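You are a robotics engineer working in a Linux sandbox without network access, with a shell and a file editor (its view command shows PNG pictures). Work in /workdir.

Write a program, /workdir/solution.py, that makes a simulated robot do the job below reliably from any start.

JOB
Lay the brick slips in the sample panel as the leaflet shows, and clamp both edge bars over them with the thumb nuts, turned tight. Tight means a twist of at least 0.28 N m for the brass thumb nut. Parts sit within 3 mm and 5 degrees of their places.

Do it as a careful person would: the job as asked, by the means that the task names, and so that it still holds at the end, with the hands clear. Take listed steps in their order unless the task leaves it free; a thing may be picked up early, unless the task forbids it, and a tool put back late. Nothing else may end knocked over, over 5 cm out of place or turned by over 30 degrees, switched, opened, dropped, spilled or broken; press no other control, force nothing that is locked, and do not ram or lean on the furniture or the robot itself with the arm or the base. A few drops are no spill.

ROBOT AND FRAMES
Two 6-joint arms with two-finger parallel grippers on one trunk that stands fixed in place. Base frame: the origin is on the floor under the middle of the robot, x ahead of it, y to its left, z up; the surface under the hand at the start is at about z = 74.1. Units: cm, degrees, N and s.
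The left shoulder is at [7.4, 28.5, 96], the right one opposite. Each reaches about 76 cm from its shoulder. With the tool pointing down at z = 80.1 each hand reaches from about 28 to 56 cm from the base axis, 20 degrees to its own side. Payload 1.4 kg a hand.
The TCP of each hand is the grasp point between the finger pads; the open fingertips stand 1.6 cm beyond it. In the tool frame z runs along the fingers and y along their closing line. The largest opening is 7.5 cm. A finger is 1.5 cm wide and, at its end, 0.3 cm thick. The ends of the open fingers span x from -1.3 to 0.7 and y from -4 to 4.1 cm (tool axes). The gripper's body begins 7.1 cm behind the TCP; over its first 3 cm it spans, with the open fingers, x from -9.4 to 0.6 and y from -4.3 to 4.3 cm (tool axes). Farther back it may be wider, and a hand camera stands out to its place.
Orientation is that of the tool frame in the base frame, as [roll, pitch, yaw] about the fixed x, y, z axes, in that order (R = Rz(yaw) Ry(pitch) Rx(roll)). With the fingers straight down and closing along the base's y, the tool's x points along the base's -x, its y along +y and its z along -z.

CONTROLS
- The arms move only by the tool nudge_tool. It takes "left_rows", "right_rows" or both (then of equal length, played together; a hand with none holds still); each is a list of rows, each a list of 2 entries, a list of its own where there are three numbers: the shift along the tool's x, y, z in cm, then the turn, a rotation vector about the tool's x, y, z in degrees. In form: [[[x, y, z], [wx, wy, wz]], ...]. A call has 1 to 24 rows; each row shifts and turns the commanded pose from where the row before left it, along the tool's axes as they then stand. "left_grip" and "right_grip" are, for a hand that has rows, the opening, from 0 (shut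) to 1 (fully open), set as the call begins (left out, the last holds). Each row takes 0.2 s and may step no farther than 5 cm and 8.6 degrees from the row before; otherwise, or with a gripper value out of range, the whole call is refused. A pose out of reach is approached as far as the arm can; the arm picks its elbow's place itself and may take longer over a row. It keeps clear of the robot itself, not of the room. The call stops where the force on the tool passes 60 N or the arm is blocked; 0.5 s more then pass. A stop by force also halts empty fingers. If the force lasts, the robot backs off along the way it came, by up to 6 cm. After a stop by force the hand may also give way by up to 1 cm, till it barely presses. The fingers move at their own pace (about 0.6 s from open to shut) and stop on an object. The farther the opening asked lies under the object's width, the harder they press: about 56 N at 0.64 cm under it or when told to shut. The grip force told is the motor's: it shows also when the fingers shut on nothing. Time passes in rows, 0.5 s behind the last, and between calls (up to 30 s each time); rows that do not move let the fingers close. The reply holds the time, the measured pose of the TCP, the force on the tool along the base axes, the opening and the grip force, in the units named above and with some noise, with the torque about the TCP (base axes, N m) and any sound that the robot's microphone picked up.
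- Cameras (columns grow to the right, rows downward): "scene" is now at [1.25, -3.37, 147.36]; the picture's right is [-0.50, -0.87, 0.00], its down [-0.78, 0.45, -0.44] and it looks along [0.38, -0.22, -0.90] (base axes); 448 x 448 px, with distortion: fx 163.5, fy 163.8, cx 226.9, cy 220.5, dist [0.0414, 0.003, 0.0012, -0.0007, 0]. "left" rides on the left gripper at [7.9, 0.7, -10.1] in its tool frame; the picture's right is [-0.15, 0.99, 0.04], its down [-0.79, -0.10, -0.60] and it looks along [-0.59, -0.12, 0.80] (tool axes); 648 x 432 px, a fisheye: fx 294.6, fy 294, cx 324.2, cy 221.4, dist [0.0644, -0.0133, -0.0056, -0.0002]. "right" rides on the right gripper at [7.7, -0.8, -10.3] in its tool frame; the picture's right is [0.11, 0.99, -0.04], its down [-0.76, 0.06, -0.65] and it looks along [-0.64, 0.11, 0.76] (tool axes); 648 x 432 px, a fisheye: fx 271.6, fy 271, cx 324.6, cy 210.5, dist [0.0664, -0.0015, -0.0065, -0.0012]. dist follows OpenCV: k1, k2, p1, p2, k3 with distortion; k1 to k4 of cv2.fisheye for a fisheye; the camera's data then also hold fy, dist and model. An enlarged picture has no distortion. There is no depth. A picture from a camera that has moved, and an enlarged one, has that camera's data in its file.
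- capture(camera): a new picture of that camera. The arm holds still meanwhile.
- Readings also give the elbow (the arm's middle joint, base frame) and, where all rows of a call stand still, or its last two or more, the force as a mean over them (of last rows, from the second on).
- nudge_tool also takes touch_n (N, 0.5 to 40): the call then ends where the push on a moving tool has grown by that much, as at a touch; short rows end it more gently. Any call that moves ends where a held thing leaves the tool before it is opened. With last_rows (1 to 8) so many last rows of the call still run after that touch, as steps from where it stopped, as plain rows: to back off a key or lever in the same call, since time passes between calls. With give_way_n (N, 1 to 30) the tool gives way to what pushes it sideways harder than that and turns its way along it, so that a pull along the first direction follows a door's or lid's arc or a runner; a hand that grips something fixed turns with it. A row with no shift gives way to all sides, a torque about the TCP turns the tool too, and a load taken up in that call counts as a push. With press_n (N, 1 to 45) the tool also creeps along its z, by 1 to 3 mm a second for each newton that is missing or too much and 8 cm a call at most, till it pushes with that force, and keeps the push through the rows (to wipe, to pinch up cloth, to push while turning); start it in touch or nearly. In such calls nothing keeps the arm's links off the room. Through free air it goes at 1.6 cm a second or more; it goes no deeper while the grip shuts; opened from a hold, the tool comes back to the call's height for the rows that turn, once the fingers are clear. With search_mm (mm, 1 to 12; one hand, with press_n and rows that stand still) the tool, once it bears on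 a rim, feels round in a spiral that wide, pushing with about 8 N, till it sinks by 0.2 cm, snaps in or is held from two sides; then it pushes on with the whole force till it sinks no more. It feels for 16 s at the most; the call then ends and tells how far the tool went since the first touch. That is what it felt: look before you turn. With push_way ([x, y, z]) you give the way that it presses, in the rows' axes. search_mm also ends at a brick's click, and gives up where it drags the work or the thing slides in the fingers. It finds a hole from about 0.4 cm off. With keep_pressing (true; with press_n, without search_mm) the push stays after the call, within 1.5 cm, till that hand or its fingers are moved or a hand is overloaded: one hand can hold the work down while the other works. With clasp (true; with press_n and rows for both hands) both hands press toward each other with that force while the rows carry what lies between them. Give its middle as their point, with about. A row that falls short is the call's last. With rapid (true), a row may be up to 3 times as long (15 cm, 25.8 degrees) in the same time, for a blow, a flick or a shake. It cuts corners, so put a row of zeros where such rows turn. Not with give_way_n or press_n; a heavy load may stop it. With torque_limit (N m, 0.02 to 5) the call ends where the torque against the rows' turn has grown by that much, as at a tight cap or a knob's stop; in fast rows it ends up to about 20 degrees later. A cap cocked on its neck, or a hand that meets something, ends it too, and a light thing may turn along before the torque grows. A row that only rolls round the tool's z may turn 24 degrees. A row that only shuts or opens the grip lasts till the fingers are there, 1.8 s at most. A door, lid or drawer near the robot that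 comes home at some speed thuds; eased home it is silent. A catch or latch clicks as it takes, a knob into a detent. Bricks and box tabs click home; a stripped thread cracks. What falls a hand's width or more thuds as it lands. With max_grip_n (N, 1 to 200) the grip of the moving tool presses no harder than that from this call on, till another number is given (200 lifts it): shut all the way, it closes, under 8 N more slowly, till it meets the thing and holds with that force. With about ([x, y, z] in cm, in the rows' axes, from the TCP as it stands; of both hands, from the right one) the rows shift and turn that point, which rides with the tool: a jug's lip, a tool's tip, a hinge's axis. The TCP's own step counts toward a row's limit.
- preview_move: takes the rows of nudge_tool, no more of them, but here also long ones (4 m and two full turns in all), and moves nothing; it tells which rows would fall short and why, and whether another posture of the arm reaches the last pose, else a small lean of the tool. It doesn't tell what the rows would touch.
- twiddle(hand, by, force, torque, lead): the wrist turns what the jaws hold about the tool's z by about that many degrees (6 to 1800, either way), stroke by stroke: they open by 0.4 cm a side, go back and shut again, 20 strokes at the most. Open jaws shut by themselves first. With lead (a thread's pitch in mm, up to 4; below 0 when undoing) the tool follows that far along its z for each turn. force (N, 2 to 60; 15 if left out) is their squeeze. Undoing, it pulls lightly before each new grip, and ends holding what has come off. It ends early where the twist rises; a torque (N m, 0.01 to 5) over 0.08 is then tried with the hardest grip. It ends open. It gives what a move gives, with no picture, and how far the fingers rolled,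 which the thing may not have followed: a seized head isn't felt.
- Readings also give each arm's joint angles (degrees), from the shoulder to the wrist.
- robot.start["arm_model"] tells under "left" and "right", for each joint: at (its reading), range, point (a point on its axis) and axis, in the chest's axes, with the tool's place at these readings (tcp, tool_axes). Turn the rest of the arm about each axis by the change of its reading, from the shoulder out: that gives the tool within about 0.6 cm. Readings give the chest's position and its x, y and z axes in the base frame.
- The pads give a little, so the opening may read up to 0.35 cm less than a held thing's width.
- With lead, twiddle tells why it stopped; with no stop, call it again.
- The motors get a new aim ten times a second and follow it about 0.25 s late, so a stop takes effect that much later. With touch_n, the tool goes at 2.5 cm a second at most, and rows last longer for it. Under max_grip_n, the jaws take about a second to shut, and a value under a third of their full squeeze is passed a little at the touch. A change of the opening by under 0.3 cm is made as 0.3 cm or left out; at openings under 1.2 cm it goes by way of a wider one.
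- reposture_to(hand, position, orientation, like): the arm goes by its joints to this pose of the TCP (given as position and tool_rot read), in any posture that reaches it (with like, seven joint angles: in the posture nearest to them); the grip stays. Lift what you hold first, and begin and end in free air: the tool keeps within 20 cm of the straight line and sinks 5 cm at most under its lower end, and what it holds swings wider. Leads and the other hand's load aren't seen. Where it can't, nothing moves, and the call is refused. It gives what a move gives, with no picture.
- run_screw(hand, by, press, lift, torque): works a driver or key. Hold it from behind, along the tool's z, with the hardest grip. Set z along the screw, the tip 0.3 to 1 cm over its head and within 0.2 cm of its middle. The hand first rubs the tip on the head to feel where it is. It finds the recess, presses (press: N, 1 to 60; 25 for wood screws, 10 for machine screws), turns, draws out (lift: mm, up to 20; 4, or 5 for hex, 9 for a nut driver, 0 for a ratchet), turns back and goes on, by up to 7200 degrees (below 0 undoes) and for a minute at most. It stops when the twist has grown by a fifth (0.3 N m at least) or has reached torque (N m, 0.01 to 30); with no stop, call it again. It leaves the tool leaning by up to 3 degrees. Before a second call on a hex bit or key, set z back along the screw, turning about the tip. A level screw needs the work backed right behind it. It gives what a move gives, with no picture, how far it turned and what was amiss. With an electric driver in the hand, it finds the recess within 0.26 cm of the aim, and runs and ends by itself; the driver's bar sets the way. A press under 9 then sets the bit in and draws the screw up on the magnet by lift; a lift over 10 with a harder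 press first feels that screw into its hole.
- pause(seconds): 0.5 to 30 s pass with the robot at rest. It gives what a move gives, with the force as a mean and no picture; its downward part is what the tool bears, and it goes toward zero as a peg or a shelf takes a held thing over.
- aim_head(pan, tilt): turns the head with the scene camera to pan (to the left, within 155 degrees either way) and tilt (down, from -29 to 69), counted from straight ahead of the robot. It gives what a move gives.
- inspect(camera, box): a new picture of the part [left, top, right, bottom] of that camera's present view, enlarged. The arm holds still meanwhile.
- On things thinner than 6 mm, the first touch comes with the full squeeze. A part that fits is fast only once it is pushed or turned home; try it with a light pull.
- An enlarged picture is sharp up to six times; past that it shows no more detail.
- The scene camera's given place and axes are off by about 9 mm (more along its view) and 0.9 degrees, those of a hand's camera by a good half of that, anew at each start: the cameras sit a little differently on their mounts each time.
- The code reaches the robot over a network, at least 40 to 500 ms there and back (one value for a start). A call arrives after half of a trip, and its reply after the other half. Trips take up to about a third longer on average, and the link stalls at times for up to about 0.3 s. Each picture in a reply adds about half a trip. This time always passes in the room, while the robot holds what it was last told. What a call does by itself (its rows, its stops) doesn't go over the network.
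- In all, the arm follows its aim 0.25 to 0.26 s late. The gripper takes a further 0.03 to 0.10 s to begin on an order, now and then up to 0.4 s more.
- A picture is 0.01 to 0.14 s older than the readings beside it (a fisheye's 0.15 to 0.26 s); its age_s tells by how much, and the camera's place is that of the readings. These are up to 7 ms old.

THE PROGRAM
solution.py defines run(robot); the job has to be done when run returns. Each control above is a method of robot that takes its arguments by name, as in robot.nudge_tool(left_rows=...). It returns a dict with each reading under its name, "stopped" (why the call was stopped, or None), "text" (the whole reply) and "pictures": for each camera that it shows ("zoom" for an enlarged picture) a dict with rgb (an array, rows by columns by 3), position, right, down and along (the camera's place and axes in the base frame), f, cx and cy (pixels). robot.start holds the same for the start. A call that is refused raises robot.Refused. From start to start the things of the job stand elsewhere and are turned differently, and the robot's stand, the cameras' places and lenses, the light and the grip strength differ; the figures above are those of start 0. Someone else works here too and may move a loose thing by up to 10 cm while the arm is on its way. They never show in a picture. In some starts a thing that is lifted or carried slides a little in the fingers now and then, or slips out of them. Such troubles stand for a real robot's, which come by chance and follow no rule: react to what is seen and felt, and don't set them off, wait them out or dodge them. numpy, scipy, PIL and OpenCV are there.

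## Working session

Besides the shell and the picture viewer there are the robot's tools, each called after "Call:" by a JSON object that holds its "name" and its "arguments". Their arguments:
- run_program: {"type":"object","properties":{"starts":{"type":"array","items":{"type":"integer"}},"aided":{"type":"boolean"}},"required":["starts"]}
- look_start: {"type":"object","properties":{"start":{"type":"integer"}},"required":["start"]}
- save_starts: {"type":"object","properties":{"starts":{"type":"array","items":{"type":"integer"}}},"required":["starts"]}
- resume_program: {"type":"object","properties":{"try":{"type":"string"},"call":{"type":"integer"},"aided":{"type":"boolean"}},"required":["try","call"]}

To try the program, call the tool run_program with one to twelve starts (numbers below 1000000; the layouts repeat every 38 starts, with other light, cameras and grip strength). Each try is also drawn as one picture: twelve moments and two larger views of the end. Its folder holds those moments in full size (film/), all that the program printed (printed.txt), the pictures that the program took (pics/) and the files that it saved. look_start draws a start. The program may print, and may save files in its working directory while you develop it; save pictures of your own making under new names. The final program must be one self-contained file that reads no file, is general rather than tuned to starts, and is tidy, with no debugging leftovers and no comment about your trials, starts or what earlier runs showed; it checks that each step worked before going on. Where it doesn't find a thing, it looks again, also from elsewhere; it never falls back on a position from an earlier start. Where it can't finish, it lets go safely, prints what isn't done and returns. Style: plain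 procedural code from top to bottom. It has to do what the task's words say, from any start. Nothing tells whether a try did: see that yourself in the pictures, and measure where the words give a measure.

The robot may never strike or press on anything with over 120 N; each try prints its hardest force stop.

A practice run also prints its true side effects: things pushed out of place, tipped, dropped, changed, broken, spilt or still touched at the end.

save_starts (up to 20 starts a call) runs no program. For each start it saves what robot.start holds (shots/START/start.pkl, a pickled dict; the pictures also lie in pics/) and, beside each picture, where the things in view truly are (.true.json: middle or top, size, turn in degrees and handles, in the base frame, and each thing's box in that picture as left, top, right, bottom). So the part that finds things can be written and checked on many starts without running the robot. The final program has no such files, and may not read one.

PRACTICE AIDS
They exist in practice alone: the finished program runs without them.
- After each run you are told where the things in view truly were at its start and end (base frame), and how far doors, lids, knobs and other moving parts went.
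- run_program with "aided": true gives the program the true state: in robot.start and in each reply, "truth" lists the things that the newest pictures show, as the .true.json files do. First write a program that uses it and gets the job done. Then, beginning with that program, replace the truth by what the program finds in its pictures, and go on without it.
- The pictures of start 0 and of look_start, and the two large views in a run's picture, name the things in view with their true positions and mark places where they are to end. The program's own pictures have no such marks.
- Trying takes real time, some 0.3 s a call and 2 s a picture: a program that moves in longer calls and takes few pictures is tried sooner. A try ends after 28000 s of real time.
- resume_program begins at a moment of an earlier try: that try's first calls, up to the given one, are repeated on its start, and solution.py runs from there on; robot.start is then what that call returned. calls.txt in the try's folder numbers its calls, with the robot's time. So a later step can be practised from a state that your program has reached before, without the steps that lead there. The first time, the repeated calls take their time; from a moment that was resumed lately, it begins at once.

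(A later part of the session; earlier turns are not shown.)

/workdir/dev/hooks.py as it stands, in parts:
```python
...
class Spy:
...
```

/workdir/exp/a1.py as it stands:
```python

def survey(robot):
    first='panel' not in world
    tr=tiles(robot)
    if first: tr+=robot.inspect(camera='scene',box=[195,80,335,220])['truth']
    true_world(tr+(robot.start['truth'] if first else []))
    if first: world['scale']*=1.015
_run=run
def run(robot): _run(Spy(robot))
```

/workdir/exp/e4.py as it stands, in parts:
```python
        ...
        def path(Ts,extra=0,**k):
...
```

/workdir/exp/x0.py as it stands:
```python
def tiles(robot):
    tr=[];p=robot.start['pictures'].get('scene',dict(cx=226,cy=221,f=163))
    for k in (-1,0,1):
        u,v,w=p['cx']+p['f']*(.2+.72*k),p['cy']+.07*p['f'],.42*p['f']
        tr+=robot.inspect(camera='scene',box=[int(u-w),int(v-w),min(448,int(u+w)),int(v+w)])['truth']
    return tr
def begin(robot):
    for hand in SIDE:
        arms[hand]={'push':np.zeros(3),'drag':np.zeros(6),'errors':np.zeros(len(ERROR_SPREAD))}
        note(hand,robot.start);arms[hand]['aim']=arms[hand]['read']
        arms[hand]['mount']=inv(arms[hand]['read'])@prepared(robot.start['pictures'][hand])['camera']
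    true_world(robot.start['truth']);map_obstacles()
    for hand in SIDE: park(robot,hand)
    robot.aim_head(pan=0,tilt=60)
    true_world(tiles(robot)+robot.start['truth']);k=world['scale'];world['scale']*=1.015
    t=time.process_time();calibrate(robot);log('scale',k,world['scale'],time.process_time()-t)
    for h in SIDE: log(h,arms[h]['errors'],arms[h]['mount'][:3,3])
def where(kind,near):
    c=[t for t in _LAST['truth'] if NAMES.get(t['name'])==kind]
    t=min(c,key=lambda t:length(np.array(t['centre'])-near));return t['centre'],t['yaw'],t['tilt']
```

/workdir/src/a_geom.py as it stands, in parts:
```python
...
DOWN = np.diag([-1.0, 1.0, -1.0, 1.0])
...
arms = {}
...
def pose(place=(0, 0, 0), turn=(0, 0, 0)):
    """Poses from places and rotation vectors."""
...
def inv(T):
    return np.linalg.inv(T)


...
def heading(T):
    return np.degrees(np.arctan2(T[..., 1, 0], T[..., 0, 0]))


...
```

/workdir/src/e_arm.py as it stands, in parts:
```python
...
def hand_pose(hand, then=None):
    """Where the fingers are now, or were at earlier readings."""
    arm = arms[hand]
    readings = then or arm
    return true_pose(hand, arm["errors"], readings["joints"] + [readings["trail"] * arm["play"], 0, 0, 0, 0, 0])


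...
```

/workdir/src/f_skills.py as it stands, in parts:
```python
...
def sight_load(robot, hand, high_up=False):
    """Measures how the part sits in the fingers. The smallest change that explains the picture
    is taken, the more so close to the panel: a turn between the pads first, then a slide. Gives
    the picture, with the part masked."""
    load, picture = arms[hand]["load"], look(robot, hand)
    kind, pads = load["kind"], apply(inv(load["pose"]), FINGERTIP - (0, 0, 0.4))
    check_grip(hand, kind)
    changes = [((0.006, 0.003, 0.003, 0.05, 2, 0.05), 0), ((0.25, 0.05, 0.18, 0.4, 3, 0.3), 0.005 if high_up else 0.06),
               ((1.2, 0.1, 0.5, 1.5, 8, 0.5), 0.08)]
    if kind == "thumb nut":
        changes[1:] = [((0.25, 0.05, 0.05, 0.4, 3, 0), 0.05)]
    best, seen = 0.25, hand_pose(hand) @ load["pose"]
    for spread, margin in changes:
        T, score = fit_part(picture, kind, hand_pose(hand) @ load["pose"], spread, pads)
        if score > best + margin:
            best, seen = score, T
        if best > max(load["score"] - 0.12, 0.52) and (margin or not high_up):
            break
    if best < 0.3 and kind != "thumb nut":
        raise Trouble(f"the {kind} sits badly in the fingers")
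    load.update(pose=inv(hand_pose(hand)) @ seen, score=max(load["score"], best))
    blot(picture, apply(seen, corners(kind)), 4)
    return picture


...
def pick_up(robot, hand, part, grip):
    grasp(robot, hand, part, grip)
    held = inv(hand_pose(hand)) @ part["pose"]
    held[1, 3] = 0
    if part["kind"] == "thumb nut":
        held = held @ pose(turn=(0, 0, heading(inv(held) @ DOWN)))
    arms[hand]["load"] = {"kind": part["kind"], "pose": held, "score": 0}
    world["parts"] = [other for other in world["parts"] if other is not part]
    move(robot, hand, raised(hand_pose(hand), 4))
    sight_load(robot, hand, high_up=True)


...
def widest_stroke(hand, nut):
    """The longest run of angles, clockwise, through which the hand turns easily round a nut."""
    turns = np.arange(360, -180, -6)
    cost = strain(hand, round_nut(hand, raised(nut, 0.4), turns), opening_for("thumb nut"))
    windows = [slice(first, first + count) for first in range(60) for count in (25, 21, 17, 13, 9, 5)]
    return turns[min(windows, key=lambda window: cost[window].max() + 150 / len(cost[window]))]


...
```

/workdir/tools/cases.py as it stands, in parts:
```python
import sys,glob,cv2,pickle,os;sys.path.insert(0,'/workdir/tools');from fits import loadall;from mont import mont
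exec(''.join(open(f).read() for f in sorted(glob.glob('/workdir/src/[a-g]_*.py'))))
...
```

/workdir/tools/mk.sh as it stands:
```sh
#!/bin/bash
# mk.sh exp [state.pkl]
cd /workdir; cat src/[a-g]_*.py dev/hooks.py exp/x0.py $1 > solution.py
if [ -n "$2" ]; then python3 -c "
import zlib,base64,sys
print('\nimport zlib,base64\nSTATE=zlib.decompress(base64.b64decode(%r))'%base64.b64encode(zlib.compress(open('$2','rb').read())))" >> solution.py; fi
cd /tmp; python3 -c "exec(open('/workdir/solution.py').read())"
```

```bash
cd /workdir && cat > /tmp/e.py <<'E'
import sys;sys.path.insert(0,'/workdir/tools');from ed import *
sub(F,'''    if part["kind"] == "thumb nut":
        held = held @ pose(turn=(0, 0, heading(inv(held) @ DOWN)))
''','')
sub(F,"((0.25, 0.05, 0.05, 0.4, 3, 0), 0.05)","((0.2, 0.2, 0.05, 0.5, 0.5, 0), 0.04)")
sub(F,'''    arm = arms[hand]
    turns = widest_stroke(''','''    arm = arms[hand]
    arm["load"]["pose"] = pose(arm["load"]["pose"][:3, 3]) @ DOWN
    turns = widest_stroke(''')
E
python3 /tmp/e.py; cat > exp/d1.py <<'E'

def survey(robot):
    tiles(robot);robot.inspect(camera='scene',box=[190,70,340,220])
    raise KeyError
_run=run
def run(robot):
    try: _run(Spy(robot))
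    except KeyError: pass
E
tools/mk.sh exp/d1.py
```

```text
(no output)
```

Call:
{"name": "run_program", "arguments": {"starts": [9,10,11,12,13,14,15,16,32,33,34,37], "aided": true}}

```text
start 9: the program ran to its end; ended at 19 s after 9 calls; force stops 0; side effects: none; picture: runs/034_start9/film.png
truly, at the start (base frame, cm): sample panel middle [33.7, -26.0, 75.8], turned -95.0 degrees; yellow brick slip middle [26.9, 21.5, 74.3], turned -103.0 degrees; yellow brick slip middle [34.5, 4.3, 74.3], turned 168.0 degrees; red brick slip middle [24.3, -74.2, 74.3], turned 99.0 degrees; red brick slip middle [26.1, -56.7, 74.3], turned -12.0 degrees; brown half slip middle [52.8, 17.8, 74.3], turned 90.0 degrees; brown half slip middle [36.6, 15.5, 74.3], turned 100.0 degrees; brown half slip middle [50.3, -47.7, 74.3], turned -75.0 degrees; brown half slip middle [46.7, -64.8, 74.3], turned 120.0 degrees; edge bar middle [18.5, -14.1, 74.0], turned -5.0 degrees; edge bar middle [16.9, -38.9, 74.0], turned -4.0 degrees; brass thumb nut middle [56.4, -6.1, 74.3], turned -13.0 degrees; brass thumb nut middle [51.0, -30.5, 74.3], turned -32.0 degrees; leaflet middle [68.6, -30.5, 86.0], turned -98.0 degrees; fence nut middle [42.3, 34.7, 74.2], turned -85.0 degrees
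truly, at the end (base frame, cm): sample panel middle [33.7, -26.0, 75.8], turned -95.0 degrees; yellow brick slip middle [26.9, 21.5, 74.3], turned -103.0 degrees; yellow brick slip middle [34.5, 4.3, 74.3], turned 168.0 degrees; red brick slip middle [24.3, -74.2, 74.3], turned 99.0 degrees; red brick slip middle [26.1, -56.7, 74.3], turned -12.0 degrees; brown half slip middle [52.8, 17.8, 74.3], turned 90.0 degrees; brown half slip middle [36.6, 15.5, 74.3], turned 100.0 degrees; brown half slip middle [50.3, -47.7, 74.3], turned -75.0 degrees; brown half slip middle [46.7, -64.8, 74.3], turned 120.0 degrees; edge bar middle [18.5, -14.1, 74.0], turned -5.0 degrees; edge bar middle [16.9, -38.9, 74.0], turned -4.0 degrees; brass thumb nut middle [56.4, -6.1, 74.3], turned -13.0 degrees; brass thumb nut middle [51.0, -30.5, 74.3], turned -32.0 degrees; cross screwdriver middle [34.7, 51.8, 75.0], turned 93.0 degrees

start 10: the program ran to its end; ended at 19 s after 9 calls; force stops 0; side effects: none; picture: runs/034_start10/film.png
truly, at the start (base frame, cm): sample panel middle [39.5, -21.8, 76.2], turned -97.0 degrees; yellow brick slip middle [36.7, 7.6, 74.8], turned -24.0 degrees; yellow brick slip middle [29.0, -52.8, 74.8], turned 2.0 degrees; red brick slip middle [39.1, 21.6, 74.8], turned 17.0 degrees; red brick slip middle [35.7, -64.5, 74.8], turned 150.0 degrees; brown half slip middle [64.8, -0.9, 74.8], turned 143.0 degrees; brown half slip middle [60.5, 13.5, 74.8], turned 179.0 degrees; brown half slip middle [49.3, -55.0, 74.8], turned 168.0 degrees; brown half slip middle [56.0, -63.6, 74.8], turned 63.0 degrees; edge bar middle [24.6, -11.4, 74.6], turned -2.0 degrees; edge bar middle [23.1, -35.3, 74.6], turned -9.0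 degrees; brass thumb nut middle [59.7, -24.7, 74.8], turned 84.0 degrees; brass thumb nut middle [52.8, -21.5, 74.8], turned 126.0 degrees; fence nut middle [47.5, 37.7, 74.8], turned -110.0 degrees; leaflet middle [73.3, -29.2, 87.2], turned -88.0 degrees; fence nut middle [50.6, 44.0, 74.8], turned -132.0 degrees
truly, at the end (base frame, cm): sample panel middle [39.5, -21.8, 76.2], turned -97.0 degrees; yellow brick slip middle [36.7, 7.6, 74.8], turned -24.0 degrees; yellow brick slip middle [29.0, -52.8, 74.8], turned 2.0 degrees; red brick slip middle [39.1, 21.6, 74.8], turned 17.0 degrees; red brick slip middle [35.7, -64.5, 74.8], turned 150.0 degrees; brown half slip middle [64.8, -0.9, 74.8], turned 143.0 degrees; brown half slip middle [60.5, 13.5, 74.8], turned 179.0 degrees; brown half slip middle [49.3, -55.0, 74.8], turned 168.0 degrees; brown half slip middle [56.0, -63.6, 74.8], turned 63.0 degrees; edge bar middle [24.6, -11.4, 74.6], turned -2.0 degrees; edge bar middle [23.1, -35.3, 74.6], turned -9.0 degrees; brass thumb nut middle [59.7, -24.7, 74.8], turned 84.0 degrees; brass thumb nut middle [52.8, -21.5, 74.8], turned 126.0 degrees; cross screwdriver middle [34.7, 49.8, 75.6], turned 53.0 degrees

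start 11: the program ran to its end; ended at 16 s after 8 calls; force stops 0; side effects: none; picture: runs/034_start11/film.png
truly, at the start (base frame, cm): sample panel middle [47.9, -13.1, 75.8], turned 95.0 degrees; yellow brick slip middle [43.7, 36.0, 74.4], turned -169.0 degrees; yellow brick slip middle [51.6, -48.9, 74.4], turned -92.0 degrees; red brick slip middle [39.1, 17.7, 74.4], turned 10.0 degrees; red brick slip middle [41.3, -62.6, 74.4], turned 88.0 degrees; brown half slip middle [55.1, 17.4, 74.4], turned 80.0 degrees; brown half slip middle [76.2, 23.4, 74.4], turned -64.0 degrees; brown half slip middle [67.7, -38.8, 74.4], turned 163.0 degrees; brown half slip middle [68.9, -54.4, 74.4], turned 98.0 degrees; edge bar middle [31.5, 0.7, 74.1], turned 3.0 degrees; edge bar middle [31.6, -23.3, 74.1], turned 7.0 degrees; brass thumb nut middle [65.3, 24.3, 74.4], turned 105.0 degrees; brass thumb nut middle [62.5, -15.3, 74.4], turned -110.0 degrees; fence nut middle [47.1, 48.6, 74.4], turned -132.0 degrees
truly, at the end (base frame, cm): sample panel middle [47.9, -13.1, 75.8], turned 95.0 degrees; yellow brick slip middle [43.7, 36.0, 74.4], turned -169.0 degrees; yellow brick slip middle [51.6, -48.9, 74.4], turned -92.0 degrees; red brick slip middle [39.1, 17.7, 74.4], turned 10.0 degrees; red brick slip middle [41.3, -62.6, 74.4], turned 88.0 degrees; brown half slip middle [55.1, 17.4, 74.4], turned 80.0 degrees; brown half slip middle [76.2, 23.4, 74.4], turned -64.0 degrees; brown half slip middle [67.7, -38.8, 74.4], turned 163.0 degrees; brown half slip middle [68.9, -54.4, 74.4], turned 98.0 degrees; edge bar middle [31.5, 0.7, 74.1], turned 3.0 degrees; edge bar middle [31.6, -23.3, 74.1], turned 7.0 degrees; brass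 thumb nut middle [65.3, 24.3, 74.4], turned 105.0 degrees; brass thumb nut middle [62.5, -15.3, 74.4], turned -110.0 degrees; cross screwdriver middle [31.8, 53.8, 75.1], turned 45.0 degrees

start 12: the program ran to its end; ended at 19 s after 8 calls; force stops 0; side effects: none; picture: runs/034_start12/film.png
truly, at the start (base frame, cm): sample panel middle [45.6, -23.0, 77.1], turned -91.0 degrees; yellow brick slip middle [39.8, 6.3, 75.5], turned -1.0 degrees; yellow brick slip middle [35.8, -52.0, 75.5], turned -3.0 degrees; red brick slip middle [41.0, 24.9, 75.5], turned -3.0 degrees; red brick slip middle [34.4, -64.0, 75.5], turned 23.0 degrees; brown half slip middle [63.9, 8.4, 75.5], turned -12.0 degrees; brown half slip middle [38.9, 15.1, 75.5], turned -16.0 degrees; brown half slip middle [57.2, -51.5, 75.5], turned 179.0 degrees; brown half slip middle [61.1, -65.5, 75.5], turned 151.0 degrees; edge bar middle [31.0, -10.1, 75.2], turned -1.0 degrees; edge bar middle [29.9, -34.6, 75.2], turned -1.0 degrees; brass thumb nut middle [66.8, 1.1, 75.5], turned 102.0 degrees; brass thumb nut middle [60.6, -9.5, 75.5], turned -25.0 degrees; fence nut middle [49.6, 38.6, 75.4], turned -98.0 degrees; fence nut middle [50.3, 44.6, 75.4], turned -48.0 degrees
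truly, at the end (base frame, cm): sample panel middle [45.6, -23.0, 77.1], turned -91.0 degrees; yellow brick slip middle [39.8, 6.3, 75.5], turned -1.0 degrees; yellow brick slip middle [35.8, -52.0, 75.5], turned -3.0 degrees; red brick slip middle [41.0, 24.9, 75.5], turned -3.0 degrees; red brick slip middle [34.4, -64.0, 75.5], turned 23.0 degrees; brown half slip middle [63.9, 8.4, 75.5], turned -12.0 degrees; brown half slip middle [38.9, 15.1, 75.5], turned -16.0 degrees; brown half slip middle [57.2, -51.5, 75.5], turned 179.0 degrees; brown half slip middle [61.1, -65.5, 75.5], turned 151.0 degrees; edge bar middle [31.0, -10.1, 75.2], turned -1.0 degrees; edge bar middle [29.9, -34.6, 75.2], turned -1.0 degrees; brass thumb nut middle [66.8, 1.1, 75.5], turned 102.0 degrees; brass thumb nut middle [60.6, -9.5, 75.5], turned -25.0 degrees; cross screwdriver middle [36.3, 57.4, 76.2], turned 86.0 degrees

start 13: the program ran to its end; ended at 19 s after 8 calls; force stops 0; side effects: none; picture: runs/034_start13/film.png
truly, at the start (base frame, cm): sample panel middle [37.0, -15.6, 76.0], turned -89.0 degrees; yellow brick slip middle [30.4, -57.3, 74.5], turned -167.0 degrees; yellow brick slip middle [22.0, -29.7, 74.5], turned -89.0 degrees; red brick slip middle [33.2, 15.2, 74.5], turned -178.0 degrees; red brick slip middle [30.9, 23.3, 74.5], turned 179.0 degrees; brown half slip middle [33.6, 33.8, 74.5], turned -66.0 degrees; brown half slip middle [51.4, 30.1, 74.5], turned 95.0 degrees; brown half slip middle [60.7, -40.9, 74.5], turned 7.0 degrees; brown half slip middle [48.5, -56.7, 74.5], turned 157.0 degrees; edge bar middle [21.8, -5.0, 74.2], turned 1.0 degrees; edge bar middle [31.9, -45.1, 74.2], turned 88.0 degrees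; brass thumb nut middle [50.0, 11.8, 74.5], turned 2.0 degrees; brass thumb nut middle [57.3, -48.1, 74.5], turned -123.0 degrees
truly, at the end (base frame, cm): sample panel middle [37.0, -15.6, 76.0], turned -89.0 degrees; yellow brick slip middle [30.4, -57.3, 74.5], turned -167.0 degrees; yellow brick slip middle [22.0, -29.7, 74.5], turned -89.0 degrees; red brick slip middle [33.2, 15.2, 74.5], turned -178.0 degrees; red brick slip middle [30.9, 23.3, 74.5], turned 179.0 degrees; brown half slip middle [33.6, 33.8, 74.5], turned -66.0 degrees; brown half slip middle [51.4, 30.1, 74.5], turned 95.0 degrees; brown half slip middle [60.7, -40.9, 74.5], turned 7.0 degrees; brown half slip middle [48.5, -56.7, 74.5], turned 157.0 degrees; edge bar middle [21.8, -5.0, 74.2], turned 1.0 degrees; edge bar middle [31.9, -45.1, 74.2], turned 88.0 degrees; brass thumb nut middle [50.0, 11.8, 74.5], turned 2.0 degrees; brass thumb nut middle [57.3, -48.1, 74.5], turned -123.0 degrees; cross screwdriver middle [23.0, 63.2, 75.3], turned 57.0 degrees; fence nut middle [37.6, 52.9, 74.4], turned -135.0 degrees; fence nut middle [38.7, 45.7, 74.4], turned -84.0 degrees

start 14: the program ran to its end; ended at 16 s after 8 calls; force stops 0; side effects: none; picture: runs/034_start14/film.png
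truly, at the start (base frame, cm): sample panel middle [42.4, -9.7, 75.6], turned -82.0 degrees; yellow brick slip middle [35.8, 39.4, 74.2], turned -157.0 degrees; yellow brick slip middle [34.4, -42.2, 74.2], turned -1.0 degrees; red brick slip middle [41.4, 22.3, 74.2], turned -15.0 degrees; red brick slip middle [32.6, -60.5, 74.2], turned -78.0 degrees; brown half slip middle [56.7, 21.8, 74.2], turned 90.0 degrees; brown half slip middle [55.7, 37.5, 74.2], turned 94.0 degrees; brown half slip middle [58.4, -44.4, 74.2], turned -19.0 degrees; brown half slip middle [45.3, -53.3, 74.2], turned 123.0 degrees; edge bar middle [25.1, 2.0, 74.0], turned -2.0 degrees; edge bar middle [26.8, -20.3, 74.0], turned 3.0 degrees; brass thumb nut middle [47.6, 36.0, 74.2], turned 89.0 degrees; brass thumb nut middle [58.2, -31.7, 74.2], turned 163.0 degrees
truly, at the end (base frame, cm): sample panel middle [42.4, -9.7, 75.6], turned -82.0 degrees; yellow brick slip middle [35.8, 39.4, 74.2], turned -157.0 degrees; yellow brick slip middle [34.4, -42.2, 74.2], turned -1.0 degrees; red brick slip middle [41.4, 22.3, 74.2], turned -15.0 degrees; red brick slip middle [32.6, -60.5, 74.2], turned -78.0 degrees; brown half slip middle [56.7, 21.8, 74.2], turned 90.0 degrees; brown half slip middle [55.7, 37.5, 74.2], turned 94.0 degrees; brown half slip middle [58.4, -44.4, 74.2], turned -19.0 degrees; brown half slip middle [45.3, -53.3, 74.2], turned 123.0 degrees; edge bar middle [25.1, 2.0, 74.0], turned -2.0 degrees; edge bar middle [26.8, -20.3, 74.0], turned 3.0 degrees; brass thumb nut middle [47.6, 36.0, 74.2], turned 89.0 degrees; brass thumb nut middle [58.2, -31.7, 74.2], turned 163.0 degrees; cross screwdriver middle [34.0, 68.9, 75.0], turned 27.0 degrees

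start 15: the program ran to its end; ended at 16 s after 9 calls; force stops 0; side effects: none; picture: runs/034_start15/film.png
truly, at the start (base frame, cm): sample panel middle [45.7, -20.6, 75.5], turned 102.0 degrees; yellow brick slip middle [41.0, 8.5, 74.1], turned 11.0 degrees; yellow brick slip middle [43.7, 18.2, 74.1], turned 16.0 degrees; red brick slip middle [39.2, -60.9, 74.1], turned -30.0 degrees; red brick slip middle [44.0, -48.5, 74.1], turned 9.0 degrees; brown half slip middle [53.9, 29.7, 74.1], turned 168.0 degrees; brown half slip middle [32.5, 27.6, 74.1], turned -85.0 degrees; brown half slip middle [72.0, -42.2, 74.1], turned -92.0 degrees; brown half slip middle [62.7, -53.7, 74.1], turned 177.0 degrees; edge bar middle [28.4, -9.9, 73.8], turned 11.0 degrees; edge bar middle [30.5, -32.7, 73.8], turned -2.0 degrees; brass thumb nut middle [63.9, 11.0, 74.1], turned 0.0 degrees; brass thumb nut middle [60.6, -43.9, 74.1], turned -98.0 degrees; fence nut middle [41.8, 42.5, 74.1], turned -56.0 degrees; cross screwdriver middle [24.3, 51.9, 74.9], turned 77.0 degrees; fence nut middle [43.7, 50.2, 74.1], turned -108.0 degrees
truly, at the end (base frame, cm): sample panel middle [45.7, -20.6, 75.5], turned 102.0 degrees; yellow brick slip middle [41.0, 8.5, 74.1], turned 11.0 degrees; yellow brick slip middle [43.7, 18.2, 74.1], turned 16.0 degrees; red brick slip middle [39.2, -60.9, 74.1], turned -30.0 degrees; red brick slip middle [44.0, -48.5, 74.1], turned 9.0 degrees; brown half slip middle [53.9, 29.7, 74.1], turned 168.0 degrees; brown half slip middle [32.5, 27.6, 74.1], turned -85.0 degrees; brown half slip middle [72.0, -42.2, 74.1], turned -92.0 degrees; brown half slip middle [62.7, -53.7, 74.1], turned 177.0 degrees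; edge bar middle [28.4, -9.9, 73.8], turned 11.0 degrees; edge bar middle [30.5, -32.7, 73.8], turned -2.0 degrees; brass thumb nut middle [63.9, 11.0, 74.1], turned 0.0 degrees; brass thumb nut middle [60.6, -43.9, 74.1], turned -98.0 degrees; cross screwdriver middle [24.3, 51.9, 74.9], turned 77.0 degrees

start 16: the program ran to its end; ended at 16 s after 9 calls; force stops 0; side effects: none; picture: runs/034_start16/film.png
truly, at the start (base frame, cm): sample panel middle [36.3, -10.1, 76.2], turned -87.0 degrees; yellow brick slip middle [37.0, 17.5, 74.7], turned -176.0 degrees; yellow brick slip middle [25.7, 34.1, 74.7], turned -124.0 degrees; red brick slip middle [26.6, -46.2, 74.7], turned 89.0 degrees; red brick slip middle [58.8, -49.1, 74.7], turned -175.0 degrees; brown half slip middle [54.0, 21.7, 74.7], turned -114.0 degrees; brown half slip middle [43.9, 36.9, 74.7], turned 52.0 degrees; brown half slip middle [47.6, -37.2, 74.7], turned -173.0 degrees; brown half slip middle [62.9, -29.9, 74.7], turned 84.0 degrees; edge bar middle [19.3, 5.0, 74.5], turned 8.0 degrees; edge bar middle [21.2, -20.2, 74.5], turned 4.0 degrees; brass thumb nut middle [62.9, 32.1, 74.7], turned -5.0 degrees; brass thumb nut middle [40.0, -47.8, 74.7], turned 41.0 degrees; fence nut middle [36.0, 51.9, 74.7], turned -59.0 degrees; fence nut middle [34.9, 58.3, 74.7], turned -46.0 degrees; handle knob middle [48.6, 52.1, 76.3], turned -143.0 degrees
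truly, at the end (base frame, cm): sample panel middle [36.3, -10.1, 76.2], turned -87.0 degrees; yellow brick slip middle [37.0, 17.5, 74.7], turned -176.0 degrees; yellow brick slip middle [25.7, 34.1, 74.7], turned -124.0 degrees; red brick slip middle [26.6, -46.2, 74.7], turned 89.0 degrees; red brick slip middle [58.8, -49.1, 74.7], turned -175.0 degrees; brown half slip middle [54.0, 21.7, 74.7], turned -114.0 degrees; brown half slip middle [43.9, 36.9, 74.7], turned 52.0 degrees; brown half slip middle [47.6, -37.2, 74.7], turned -173.0 degrees; brown half slip middle [62.9, -29.9, 74.7], turned 84.0 degrees; edge bar middle [19.3, 5.0, 74.5], turned 8.0 degrees; edge bar middle [21.2, -20.2, 74.5], turned 4.0 degrees; brass thumb nut middle [62.9, 32.1, 74.7], turned -5.0 degrees; brass thumb nut middle [40.0, -47.8, 74.7], turned 41.0 degrees; cross screwdriver middle [28.3, 61.8, 75.5], turned 87.0 degrees; fence nut middle [34.9, 58.3, 74.7], turned -46.0 degrees; fence nut middle [36.0, 51.9, 74.7], turned -59.0 degrees

start 32: the program ran to its end; ended at 17 s after 8 calls; force stops 0; side effects: none; picture: runs/034_start32/film.png
truly, at the start (base frame, cm): sample panel middle [34.6, -16.5, 77.0], turned -89.0 degrees; yellow brick slip middle [25.8, 14.8, 75.5], turned -19.0 degrees; yellow brick slip middle [27.7, -47.7, 75.5], turned -6.0 degrees; red brick slip middle [25.4, 31.2, 75.5], turned 75.0 degrees; red brick slip middle [40.3, -61.2, 75.5], turned -168.0 degrees; brown half slip middle [58.3, 10.4, 75.5], turned -47.0 degrees; brown half slip middle [55.7, 23.7, 75.5], turned 26.0 degrees; brown half slip middle [24.7, -60.0, 75.5], turned -93.0 degrees; brown half slip middle [47.2, -46.8, 75.5], turned 9.0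 degrees; edge bar middle [19.1, -3.2, 75.2], turned 2.0 degrees; edge bar middle [19.2, -28.7, 75.2], turned 8.0 degrees; brass thumb nut middle [48.3, -20.5, 75.5], turned 36.0 degrees; brass thumb nut middle [60.6, -43.9, 75.5], turned 167.0 degrees
truly, at the end (base frame, cm): sample panel middle [34.6, -16.5, 77.0], turned -89.0 degrees; yellow brick slip middle [25.8, 14.8, 75.5], turned -19.0 degrees; yellow brick slip middle [27.7, -47.7, 75.5], turned -6.0 degrees; red brick slip middle [25.4, 31.2, 75.5], turned 75.0 degrees; red brick slip middle [40.3, -61.2, 75.5], turned -168.0 degrees; brown half slip middle [58.3, 10.4, 75.5], turned -47.0 degrees; brown half slip middle [55.7, 23.7, 75.5], turned 26.0 degrees; brown half slip middle [24.7, -60.0, 75.5], turned -93.0 degrees; brown half slip middle [47.2, -46.8, 75.5], turned 9.0 degrees; edge bar middle [19.1, -3.2, 75.2], turned 2.0 degrees; edge bar middle [19.2, -28.7, 75.2], turned 8.0 degrees; brass thumb nut middle [48.3, -20.5, 75.5], turned 36.0 degrees; brass thumb nut middle [60.6, -43.9, 75.5], turned 167.0 degrees; cross screwdriver middle [21.8, 56.3, 76.3], turned 105.0 degrees; fence nut middle [35.8, 45.3, 75.4], turned -139.0 degrees; fence nut middle [37.3, 51.5, 75.4], turned -122.0 degrees

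start 33: the program ran to its end; ended at 20 s after 9 calls; force stops 0; side effects: none; picture: runs/034_start33/film.png
truly, at the start (base frame, cm): sample panel middle [46.7, -13.2, 75.2], turned -103.0 degrees; yellow brick slip middle [45.9, 30.9, 73.8], turned 91.0 degrees; yellow brick slip middle [35.9, -41.9, 73.8], turned -3.0 degrees; red brick slip middle [42.5, 14.7, 73.8], turned -6.0 degrees; red brick slip middle [33.1, -56.6, 73.8], turned 13.0 degrees; brown half slip middle [64.4, 15.2, 73.8], turned -63.0 degrees; brown half slip middle [63.7, -4.3, 73.8], turned 80.0 degrees; brown half slip middle [61.3, -31.1, 73.8], turned -86.0 degrees; brown half slip middle [49.5, -52.3, 73.8], turned 40.0 degrees; edge bar middle [30.3, -2.4, 73.6], turned -9.0 degrees; edge bar middle [29.7, -25.7, 73.6], turned -14.0 degrees; brass thumb nut middle [61.1, -16.2, 73.8], turned -80.0 degrees
truly, at the end (base frame, cm): sample panel middle [46.7, -13.2, 75.2], turned -103.0 degrees; yellow brick slip middle [45.9, 30.9, 73.8], turned 91.0 degrees; yellow brick slip middle [35.9, -41.9, 73.8], turned -3.0 degrees; red brick slip middle [42.5, 14.7, 73.8], turned -6.0 degrees; red brick slip middle [33.1, -56.6, 73.8], turned 13.0 degrees; brown half slip middle [64.4, 15.2, 73.8], turned -63.0 degrees; brown half slip middle [63.7, -4.3, 73.8], turned 80.0 degrees; brown half slip middle [61.3, -31.1, 73.8], turned -86.0 degrees; brown half slip middle [49.5, -52.3, 73.8], turned 40.0 degrees; edge bar middle [30.3, -2.4, 73.6], turned -9.0 degrees; edge bar middle [29.7, -25.7, 73.6], turned -14.0 degrees; brass thumb nut middle [61.1, -16.2, 73.8], turned -80.0 degrees; brass thumb nut middle [70.6, -49.2, 73.8], turned -135.0 degrees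; cross screwdriver middle [41.5, 55.2, 74.6], turned 12.0 degrees

start 34: the program ran to its end; ended at 22 s after 9 calls; force stops 0; side effects: none; picture: runs/034_start34/film.png
truly, at the start (base frame, cm): sample panel middle [35.8, -16.9, 76.9], turned -101.0 degrees; yellow brick slip middle [35.2, 26.8, 75.5], turned 71.0 degrees; yellow brick slip middle [30.9, -46.0, 75.5], turned 14.0 degrees; red brick slip middle [37.6, 9.9, 75.5], turned -7.0 degrees; red brick slip middle [30.8, -65.6, 75.5], turned 64.0 degrees; brown half slip middle [55.2, 8.4, 75.5], turned -28.0 degrees; brown half slip middle [47.9, 17.6, 75.5], turned 74.0 degrees; brown half slip middle [58.3, -48.2, 75.5], turned -23.0 degrees; brown half slip middle [47.2, -57.2, 75.5], turned -125.0 degrees; edge bar middle [21.4, -5.3, 75.3], turned 1.0 degrees; edge bar middle [18.0, -34.7, 75.3], turned -7.0 degrees; brass thumb nut middle [50.6, 29.3, 75.5], turned 168.0 degrees; brass thumb nut middle [51.9, -33.9, 75.5], turned -70.0 degrees; leaflet middle [69.4, -17.7, 88.6], turned -102.0 degrees
truly, at the end (base frame, cm): sample panel middle [35.8, -16.9, 76.9], turned -101.0 degrees; yellow brick slip middle [35.2, 26.8, 75.5], turned 71.0 degrees; yellow brick slip middle [30.9, -46.0, 75.5], turned 14.0 degrees; red brick slip middle [37.6, 9.9, 75.5], turned -7.0 degrees; red brick slip middle [30.8, -65.6, 75.5], turned 64.0 degrees; brown half slip middle [55.2, 8.4, 75.5], turned -28.0 degrees; brown half slip middle [47.9, 17.6, 75.5], turned 74.0 degrees; brown half slip middle [58.3, -48.2, 75.5], turned -23.0 degrees; brown half slip middle [47.2, -57.2, 75.5], turned -125.0 degrees; edge bar middle [21.4, -5.3, 75.3], turned 1.0 degrees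; edge bar middle [18.0, -34.7, 75.3], turned -7.0 degrees; brass thumb nut middle [50.6, 29.3, 75.5], turned 168.0 degrees; brass thumb nut middle [51.9, -33.9, 75.5], turned -70.0 degrees; cross screwdriver middle [31.7, 51.9, 76.5], turned 26.0 degrees

start 37: the program ran to its end; ended at 19 s after 8 calls; force stops 0; side effects: none; picture: runs/034_start37/film.png
truly, at the start (base frame, cm): sample panel middle [36.7, -16.9, 77.0], turned -94.0 degrees; yellow brick slip middle [27.5, -58.9, 75.7], turned -26.0 degrees; yellow brick slip middle [33.3, 23.3, 75.7], turned -148.0 degrees; red brick slip middle [30.5, 11.0, 75.7], turned 11.0 degrees; red brick slip middle [34.1, -50.5, 75.7], turned 178.0 degrees; brown half slip middle [67.3, 14.0, 75.7], turned 17.0 degrees; brown half slip middle [52.1, 12.2, 75.7], turned -75.0 degrees; brown half slip middle [58.3, -44.6, 75.7], turned 59.0 degrees; brown half slip middle [55.9, -58.4, 75.7], turned -32.0 degrees; edge bar middle [22.8, -5.6, 75.5], turned -8.0 degrees; edge bar middle [20.3, -33.5, 75.5], turned -3.0 degrees; brass thumb nut middle [53.3, -23.3, 75.7], turned 60.0 degrees
truly, at the end (base frame, cm): sample panel middle [36.7, -16.9, 77.0], turned -94.0 degrees; yellow brick slip middle [27.5, -58.9, 75.7], turned -26.0 degrees; yellow brick slip middle [33.3, 23.3, 75.7], turned -148.0 degrees; red brick slip middle [30.5, 11.0, 75.7], turned 11.0 degrees; red brick slip middle [34.1, -50.5, 75.7], turned 178.0 degrees; brown half slip middle [67.3, 14.0, 75.7], turned 17.0 degrees; brown half slip middle [52.1, 12.2, 75.7], turned -75.0 degrees; brown half slip middle [58.3, -44.6, 75.7], turned 59.0 degrees; brown half slip middle [55.9, -58.4, 75.7], turned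 -32.0 degrees; edge bar middle [22.8, -5.6, 75.5], turned -8.0 degrees; edge bar middle [20.3, -33.5, 75.5], turned -3.0 degrees; brass thumb nut middle [53.3, -23.3, 75.7], turned 60.0 degrees; brass thumb nut middle [55.8, -15.7, 75.7], turned -11.0 degrees; cross screwdriver middle [33.8, 59.6, 76.6], turned 77.0 degrees
```

```bash
cd /workdir; ls; wc -l src/* dev/* exp/a1.py exp/x0.py; cat src/a_geom.py
```

```text
dev
exp
layouts.txt
pics
runs
shots
solution.py
src
start0
tools
  189 src/a_geom.py
  240 src/b_vision.py
  261 src/d_plan.py
  172 src/e_arm.py
  321 src/f_skills.py
  108 src/g_main.py
   92 dev/hooks.py
    9 exp/a1.py
   20 exp/x0.py
 1412 total
"""Lays the brick slips in the sample panel and clamps the edge bars with the thumb nuts.

The head camera finds the panel and the parts. Each arm is then calibrated on the panel with its
own camera, which also guides every grip and every placing and checks the result.
Units are cm and degrees; a pose is a 4 x 4 matrix. A part's own frame lies in the middle of its
underside, with x along its length.
"""
import cv2
import numpy as np
from scipy.optimize import least_squares
from scipy.spatial.transform import Rotation

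# The kit at scale 1. Its true scale is measured.
SIZE = {"yellow slip": (19.4, 5.7, 1.5), "red slip": (19.4, 5.7, 1.5), "half slip": (9.2, 5.7, 1.5),
        "edge bar": (20.0, 3.8, 1.0), "thumb nut": (2.6, 2.6, 1.5),
        "panel": (45.2, 20.8, 1.86), "rail": (2.32, 20.8, 2.6)}
RAIL_X, STUD_X, POCKET_RIM, POCKET_PLAY = 21.46, 21.2, 1.6, 0.14
# The leaflet's steps in their order: part, place on the panel, turn.
SEATS = ([("yellow slip", (x, 0, 1.1), 0) for x in (-10.2, 10.2)]
         + [("red slip", (0, y, 1.1), 0) for y in (-6.7, 6.7)]
         + [("half slip", (x, y, 1.1), 0) for x in (-15.3, 15.3) for y in (-6.7, 6.7)]
         + [("edge bar", (x, 0, 2.6), 90) for x in (-STUD_X, STUD_X)]
         + [("thumb nut", (x, 0, 3.6), 0) for x in (-STUD_X, STUD_X)])

# The robot.
SIDE = {"left": 1, "right": -1}
JOINT_RANGE = np.array([[-148, 173], [-88, 118], [2, 175], [-88, 88], [2, 178], [-118, 118]])
WRIST_TO_TCP = np.array([4.4, 0, 16.63])
FINGERTIP = np.array([0, 0, 1.6])
FULL_OPENING = 7.5
BASE_PLAY = 0.16
PAD_GIVE = 0.04
JOINT_DRAG = np.array([0.18, 0.52, 0.1, 0.23, 0.21, 0.33])
JOINT_GIVE = np.degrees(1 / np.array([80, 80, 80, 10, 10, 10]))  # degrees for each N m
DOWN = np.diag([-1.0, 1.0, -1.0, 1.0])

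# What is known of the room and of each arm; run() fills both.
world = {}
arms = {}


class Trouble(Exception):
    """A step did not work."""


# ---------------------------------------------------------------- geometry

def pose(place=(0, 0, 0), turn=(0, 0, 0)):
    """Poses from places and rotation vectors."""
    place, turn = np.broadcast_arrays(np.asarray(place, float), np.asarray(turn, float))
    T = np.zeros(place.shape[:-1] + (4, 4))
    T[..., :3, :3] = Rotation.from_rotvec(np.radians(turn.reshape(-1, 3))).as_matrix().reshape(place.shape + (3,))
    T[..., :3, 3] = place
    T[..., 3, 3] = 1
    return T


def xyz(x=0, y=0, z=0):
    return np.stack(np.broadcast_arrays(x, y, z), -1).astype(float)


def inv(T):
    return np.linalg.inv(T)


def length(v):
    return np.linalg.norm(v, axis=-1)


def apply(T, points):
    """Points carried by one pose, or by each of many."""
    return np.asarray(points, float) @ np.swapaxes(T[..., :3, :3], -1, -2) + (T[..., None, :3, 3] if T.ndim > 2 else T[:3, 3])


def turn_of(T):
    return Rotation.from_matrix(T[..., :3, :3].reshape(-1, 3, 3)).as_rotvec(degrees=True).reshape(T.shape[:-2] + (3,))


def heading(T):
    return np.degrees(np.arctan2(T[..., 1, 0], T[..., 0, 0]))


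def slant(T):
    return np.degrees(np.arccos(np.minimum(np.abs(T[..., 2, 2]), 1)))


def gap(A, B):
    """The shift and the turn that lead from A to B, along the outer axes."""
    return np.concatenate([B[..., :3, 3] - A[..., :3, 3], turn_of(B @ inv(A))], -1)


def stepped(T, step):
    """T after a shift and a turn as gap() gives them."""
    return pose(T[..., :3, 3] + step[..., :3], step[..., 3:]) @ pose(-T[..., :3, 3]) @ T


def raised(T, by):
    return pose(xyz(z=by)) @ T


def size_of(kind):
    return np.array(SIZE[kind]) * world["scale"]


def corners(kind, margin=0.0):
    """The corners of a part's box: four below, then four on top."""
    x, y, z = size_of(kind) * [0.5, 0.5, 1] + [margin, margin, 0]
    return np.array([(a * x, b * y, c * z) for c in (0, 1) for a, b in ((-1, -1), (1, -1), (1, 1), (-1, 1))])


def seat_pose(seat):
    """A seat in the panel's frame."""
    _, place, turn = SEATS[seat]
    return pose(np.array(place) * world["scale"], (0, 0, turn))


def table_height():
    return world["table height"]


# ---------------------------------------------------------------- the arm's kinematics

def shoulder(hand):
    return np.array([6.0, 30.0 * SIDE[hand], 96.0])


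def link_poses(hand, joints):
    """The poses of the six joints and, last, of the tool."""
    side = SIDE[hand]
    links = ((shoulder(hand), (0, 0, -side)), ((2, 0, 0), (0, 1, 0)), ((0, 0, 26.4), (0, 1, 0)),
             ((-6, 0, 24.5), (0, 1, 0)), ((0, 0, 7.4), (-side, 0, 0)), ((0, 0, 0), (0, 0, -side)))
    angles = joints - [0, 0, 0, 0, 90, 0]
    chain = [np.eye(4)]
    for i, (offset, axis) in enumerate(links):
        chain.append(chain[-1] @ pose(offset, angles[..., i, None] * axis))
    return chain[1:] + [chain[-1] @ pose(WRIST_TO_TCP)]


def joints_for(hand, T):
    """Joint angles for tool poses, and how much stretch the arm has to spare there."""
    side, R = SIDE[hand], T[..., :3, :3]
    wrist = T[..., :3, 3] - R @ WRIST_TO_TCP - shoulder(hand)
    swing = np.arctan2(wrist[..., 1], wrist[..., 0])
    cos, sin = np.cos(swing), np.sin(swing)
    across = R[..., 1, :] * cos[..., None] - R[..., 0, :] * sin[..., None]
    pitch = np.arctan2(R[..., 0, 2] * cos + R[..., 1, 2] * sin, R[..., 2, 2]) % (2 * np.pi)
    out, up = length(wrist[..., :2]) - 2 - 7.4 * np.sin(pitch), wrist[..., 2] - 7.4 * np.cos(pitch)
    span, upper, fore = np.hypot(out, up), 26.4, np.hypot(24.5, 6)
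    bend = np.arccos(np.clip((span ** 2 - upper ** 2 - fore ** 2) / (2 * upper * fore), -1, 1))
    lean = np.arctan2(out, up) - np.arctan2(fore * np.sin(bend), upper + fore * np.cos(bend))
    elbow = bend + np.arctan2(6, 24.5)
    angles = [-side * swing, lean, elbow, pitch - lean - elbow,
              np.pi / 2 + side * np.arcsin(np.clip(across[..., 2], -1, 1)),
              -side * np.arctan2(across[..., 0], across[..., 1])]
    return np.degrees(np.stack(angles, -1)), upper + fore - span


# An arm's errors: six joint zeros, the sag of three joints, the place and tilt of its foot, and
# the place and tilt of its hand. This is how large each may be.
ERROR_SPREAD = np.array([2, 1.3, 1.3, 2.5, 2.5, 2.5, 0.6, 0.6, 1, 2, 2, 2, 0.6, 0.8, 0.4, 0.3, 0.4, 0.6, 0.6])


def joint_errors(errors, joints):
    upper, fore, wrist = np.moveaxis(np.radians(np.cumsum(joints[..., 1:4], -1)), -1, 0)
    levers = np.stack([26.4 * np.sin(upper), 24.5 * np.sin(fore) - 6 * np.cos(fore), 12 * np.sin(wrist)], -1)
    total = errors[:6] + np.zeros_like(joints)
    total[..., 1:4] += errors[6:9] * np.cumsum(levers[..., ::-1], -1)[..., ::-1] / 30
    return total


def end_errors(hand, errors):
    foot = pose(shoulder(hand) + errors[9:12], xyz(*errors[12:14])) @ pose(-shoulder(hand))
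    return foot, pose(errors[14:17], xyz(*errors[17:19]))


def true_pose(hand, errors, joints):
    """Where the fingers are when the joints read so."""
    foot, tool = end_errors(hand, errors)
    return foot @ link_poses(hand, joints + joint_errors(errors, joints))[-1] @ tool


def readings_for(hand, T):
    """What the joints have to read for the fingers to be at T, and the stretch to spare."""
    errors = arms[hand]["errors"]
    foot, tool = end_errors(hand, errors)
    joints, spare = joints_for(hand, inv(foot) @ T @ inv(tool))
    return joints - joint_errors(errors, joints - joint_errors(errors, joints)), spare
```

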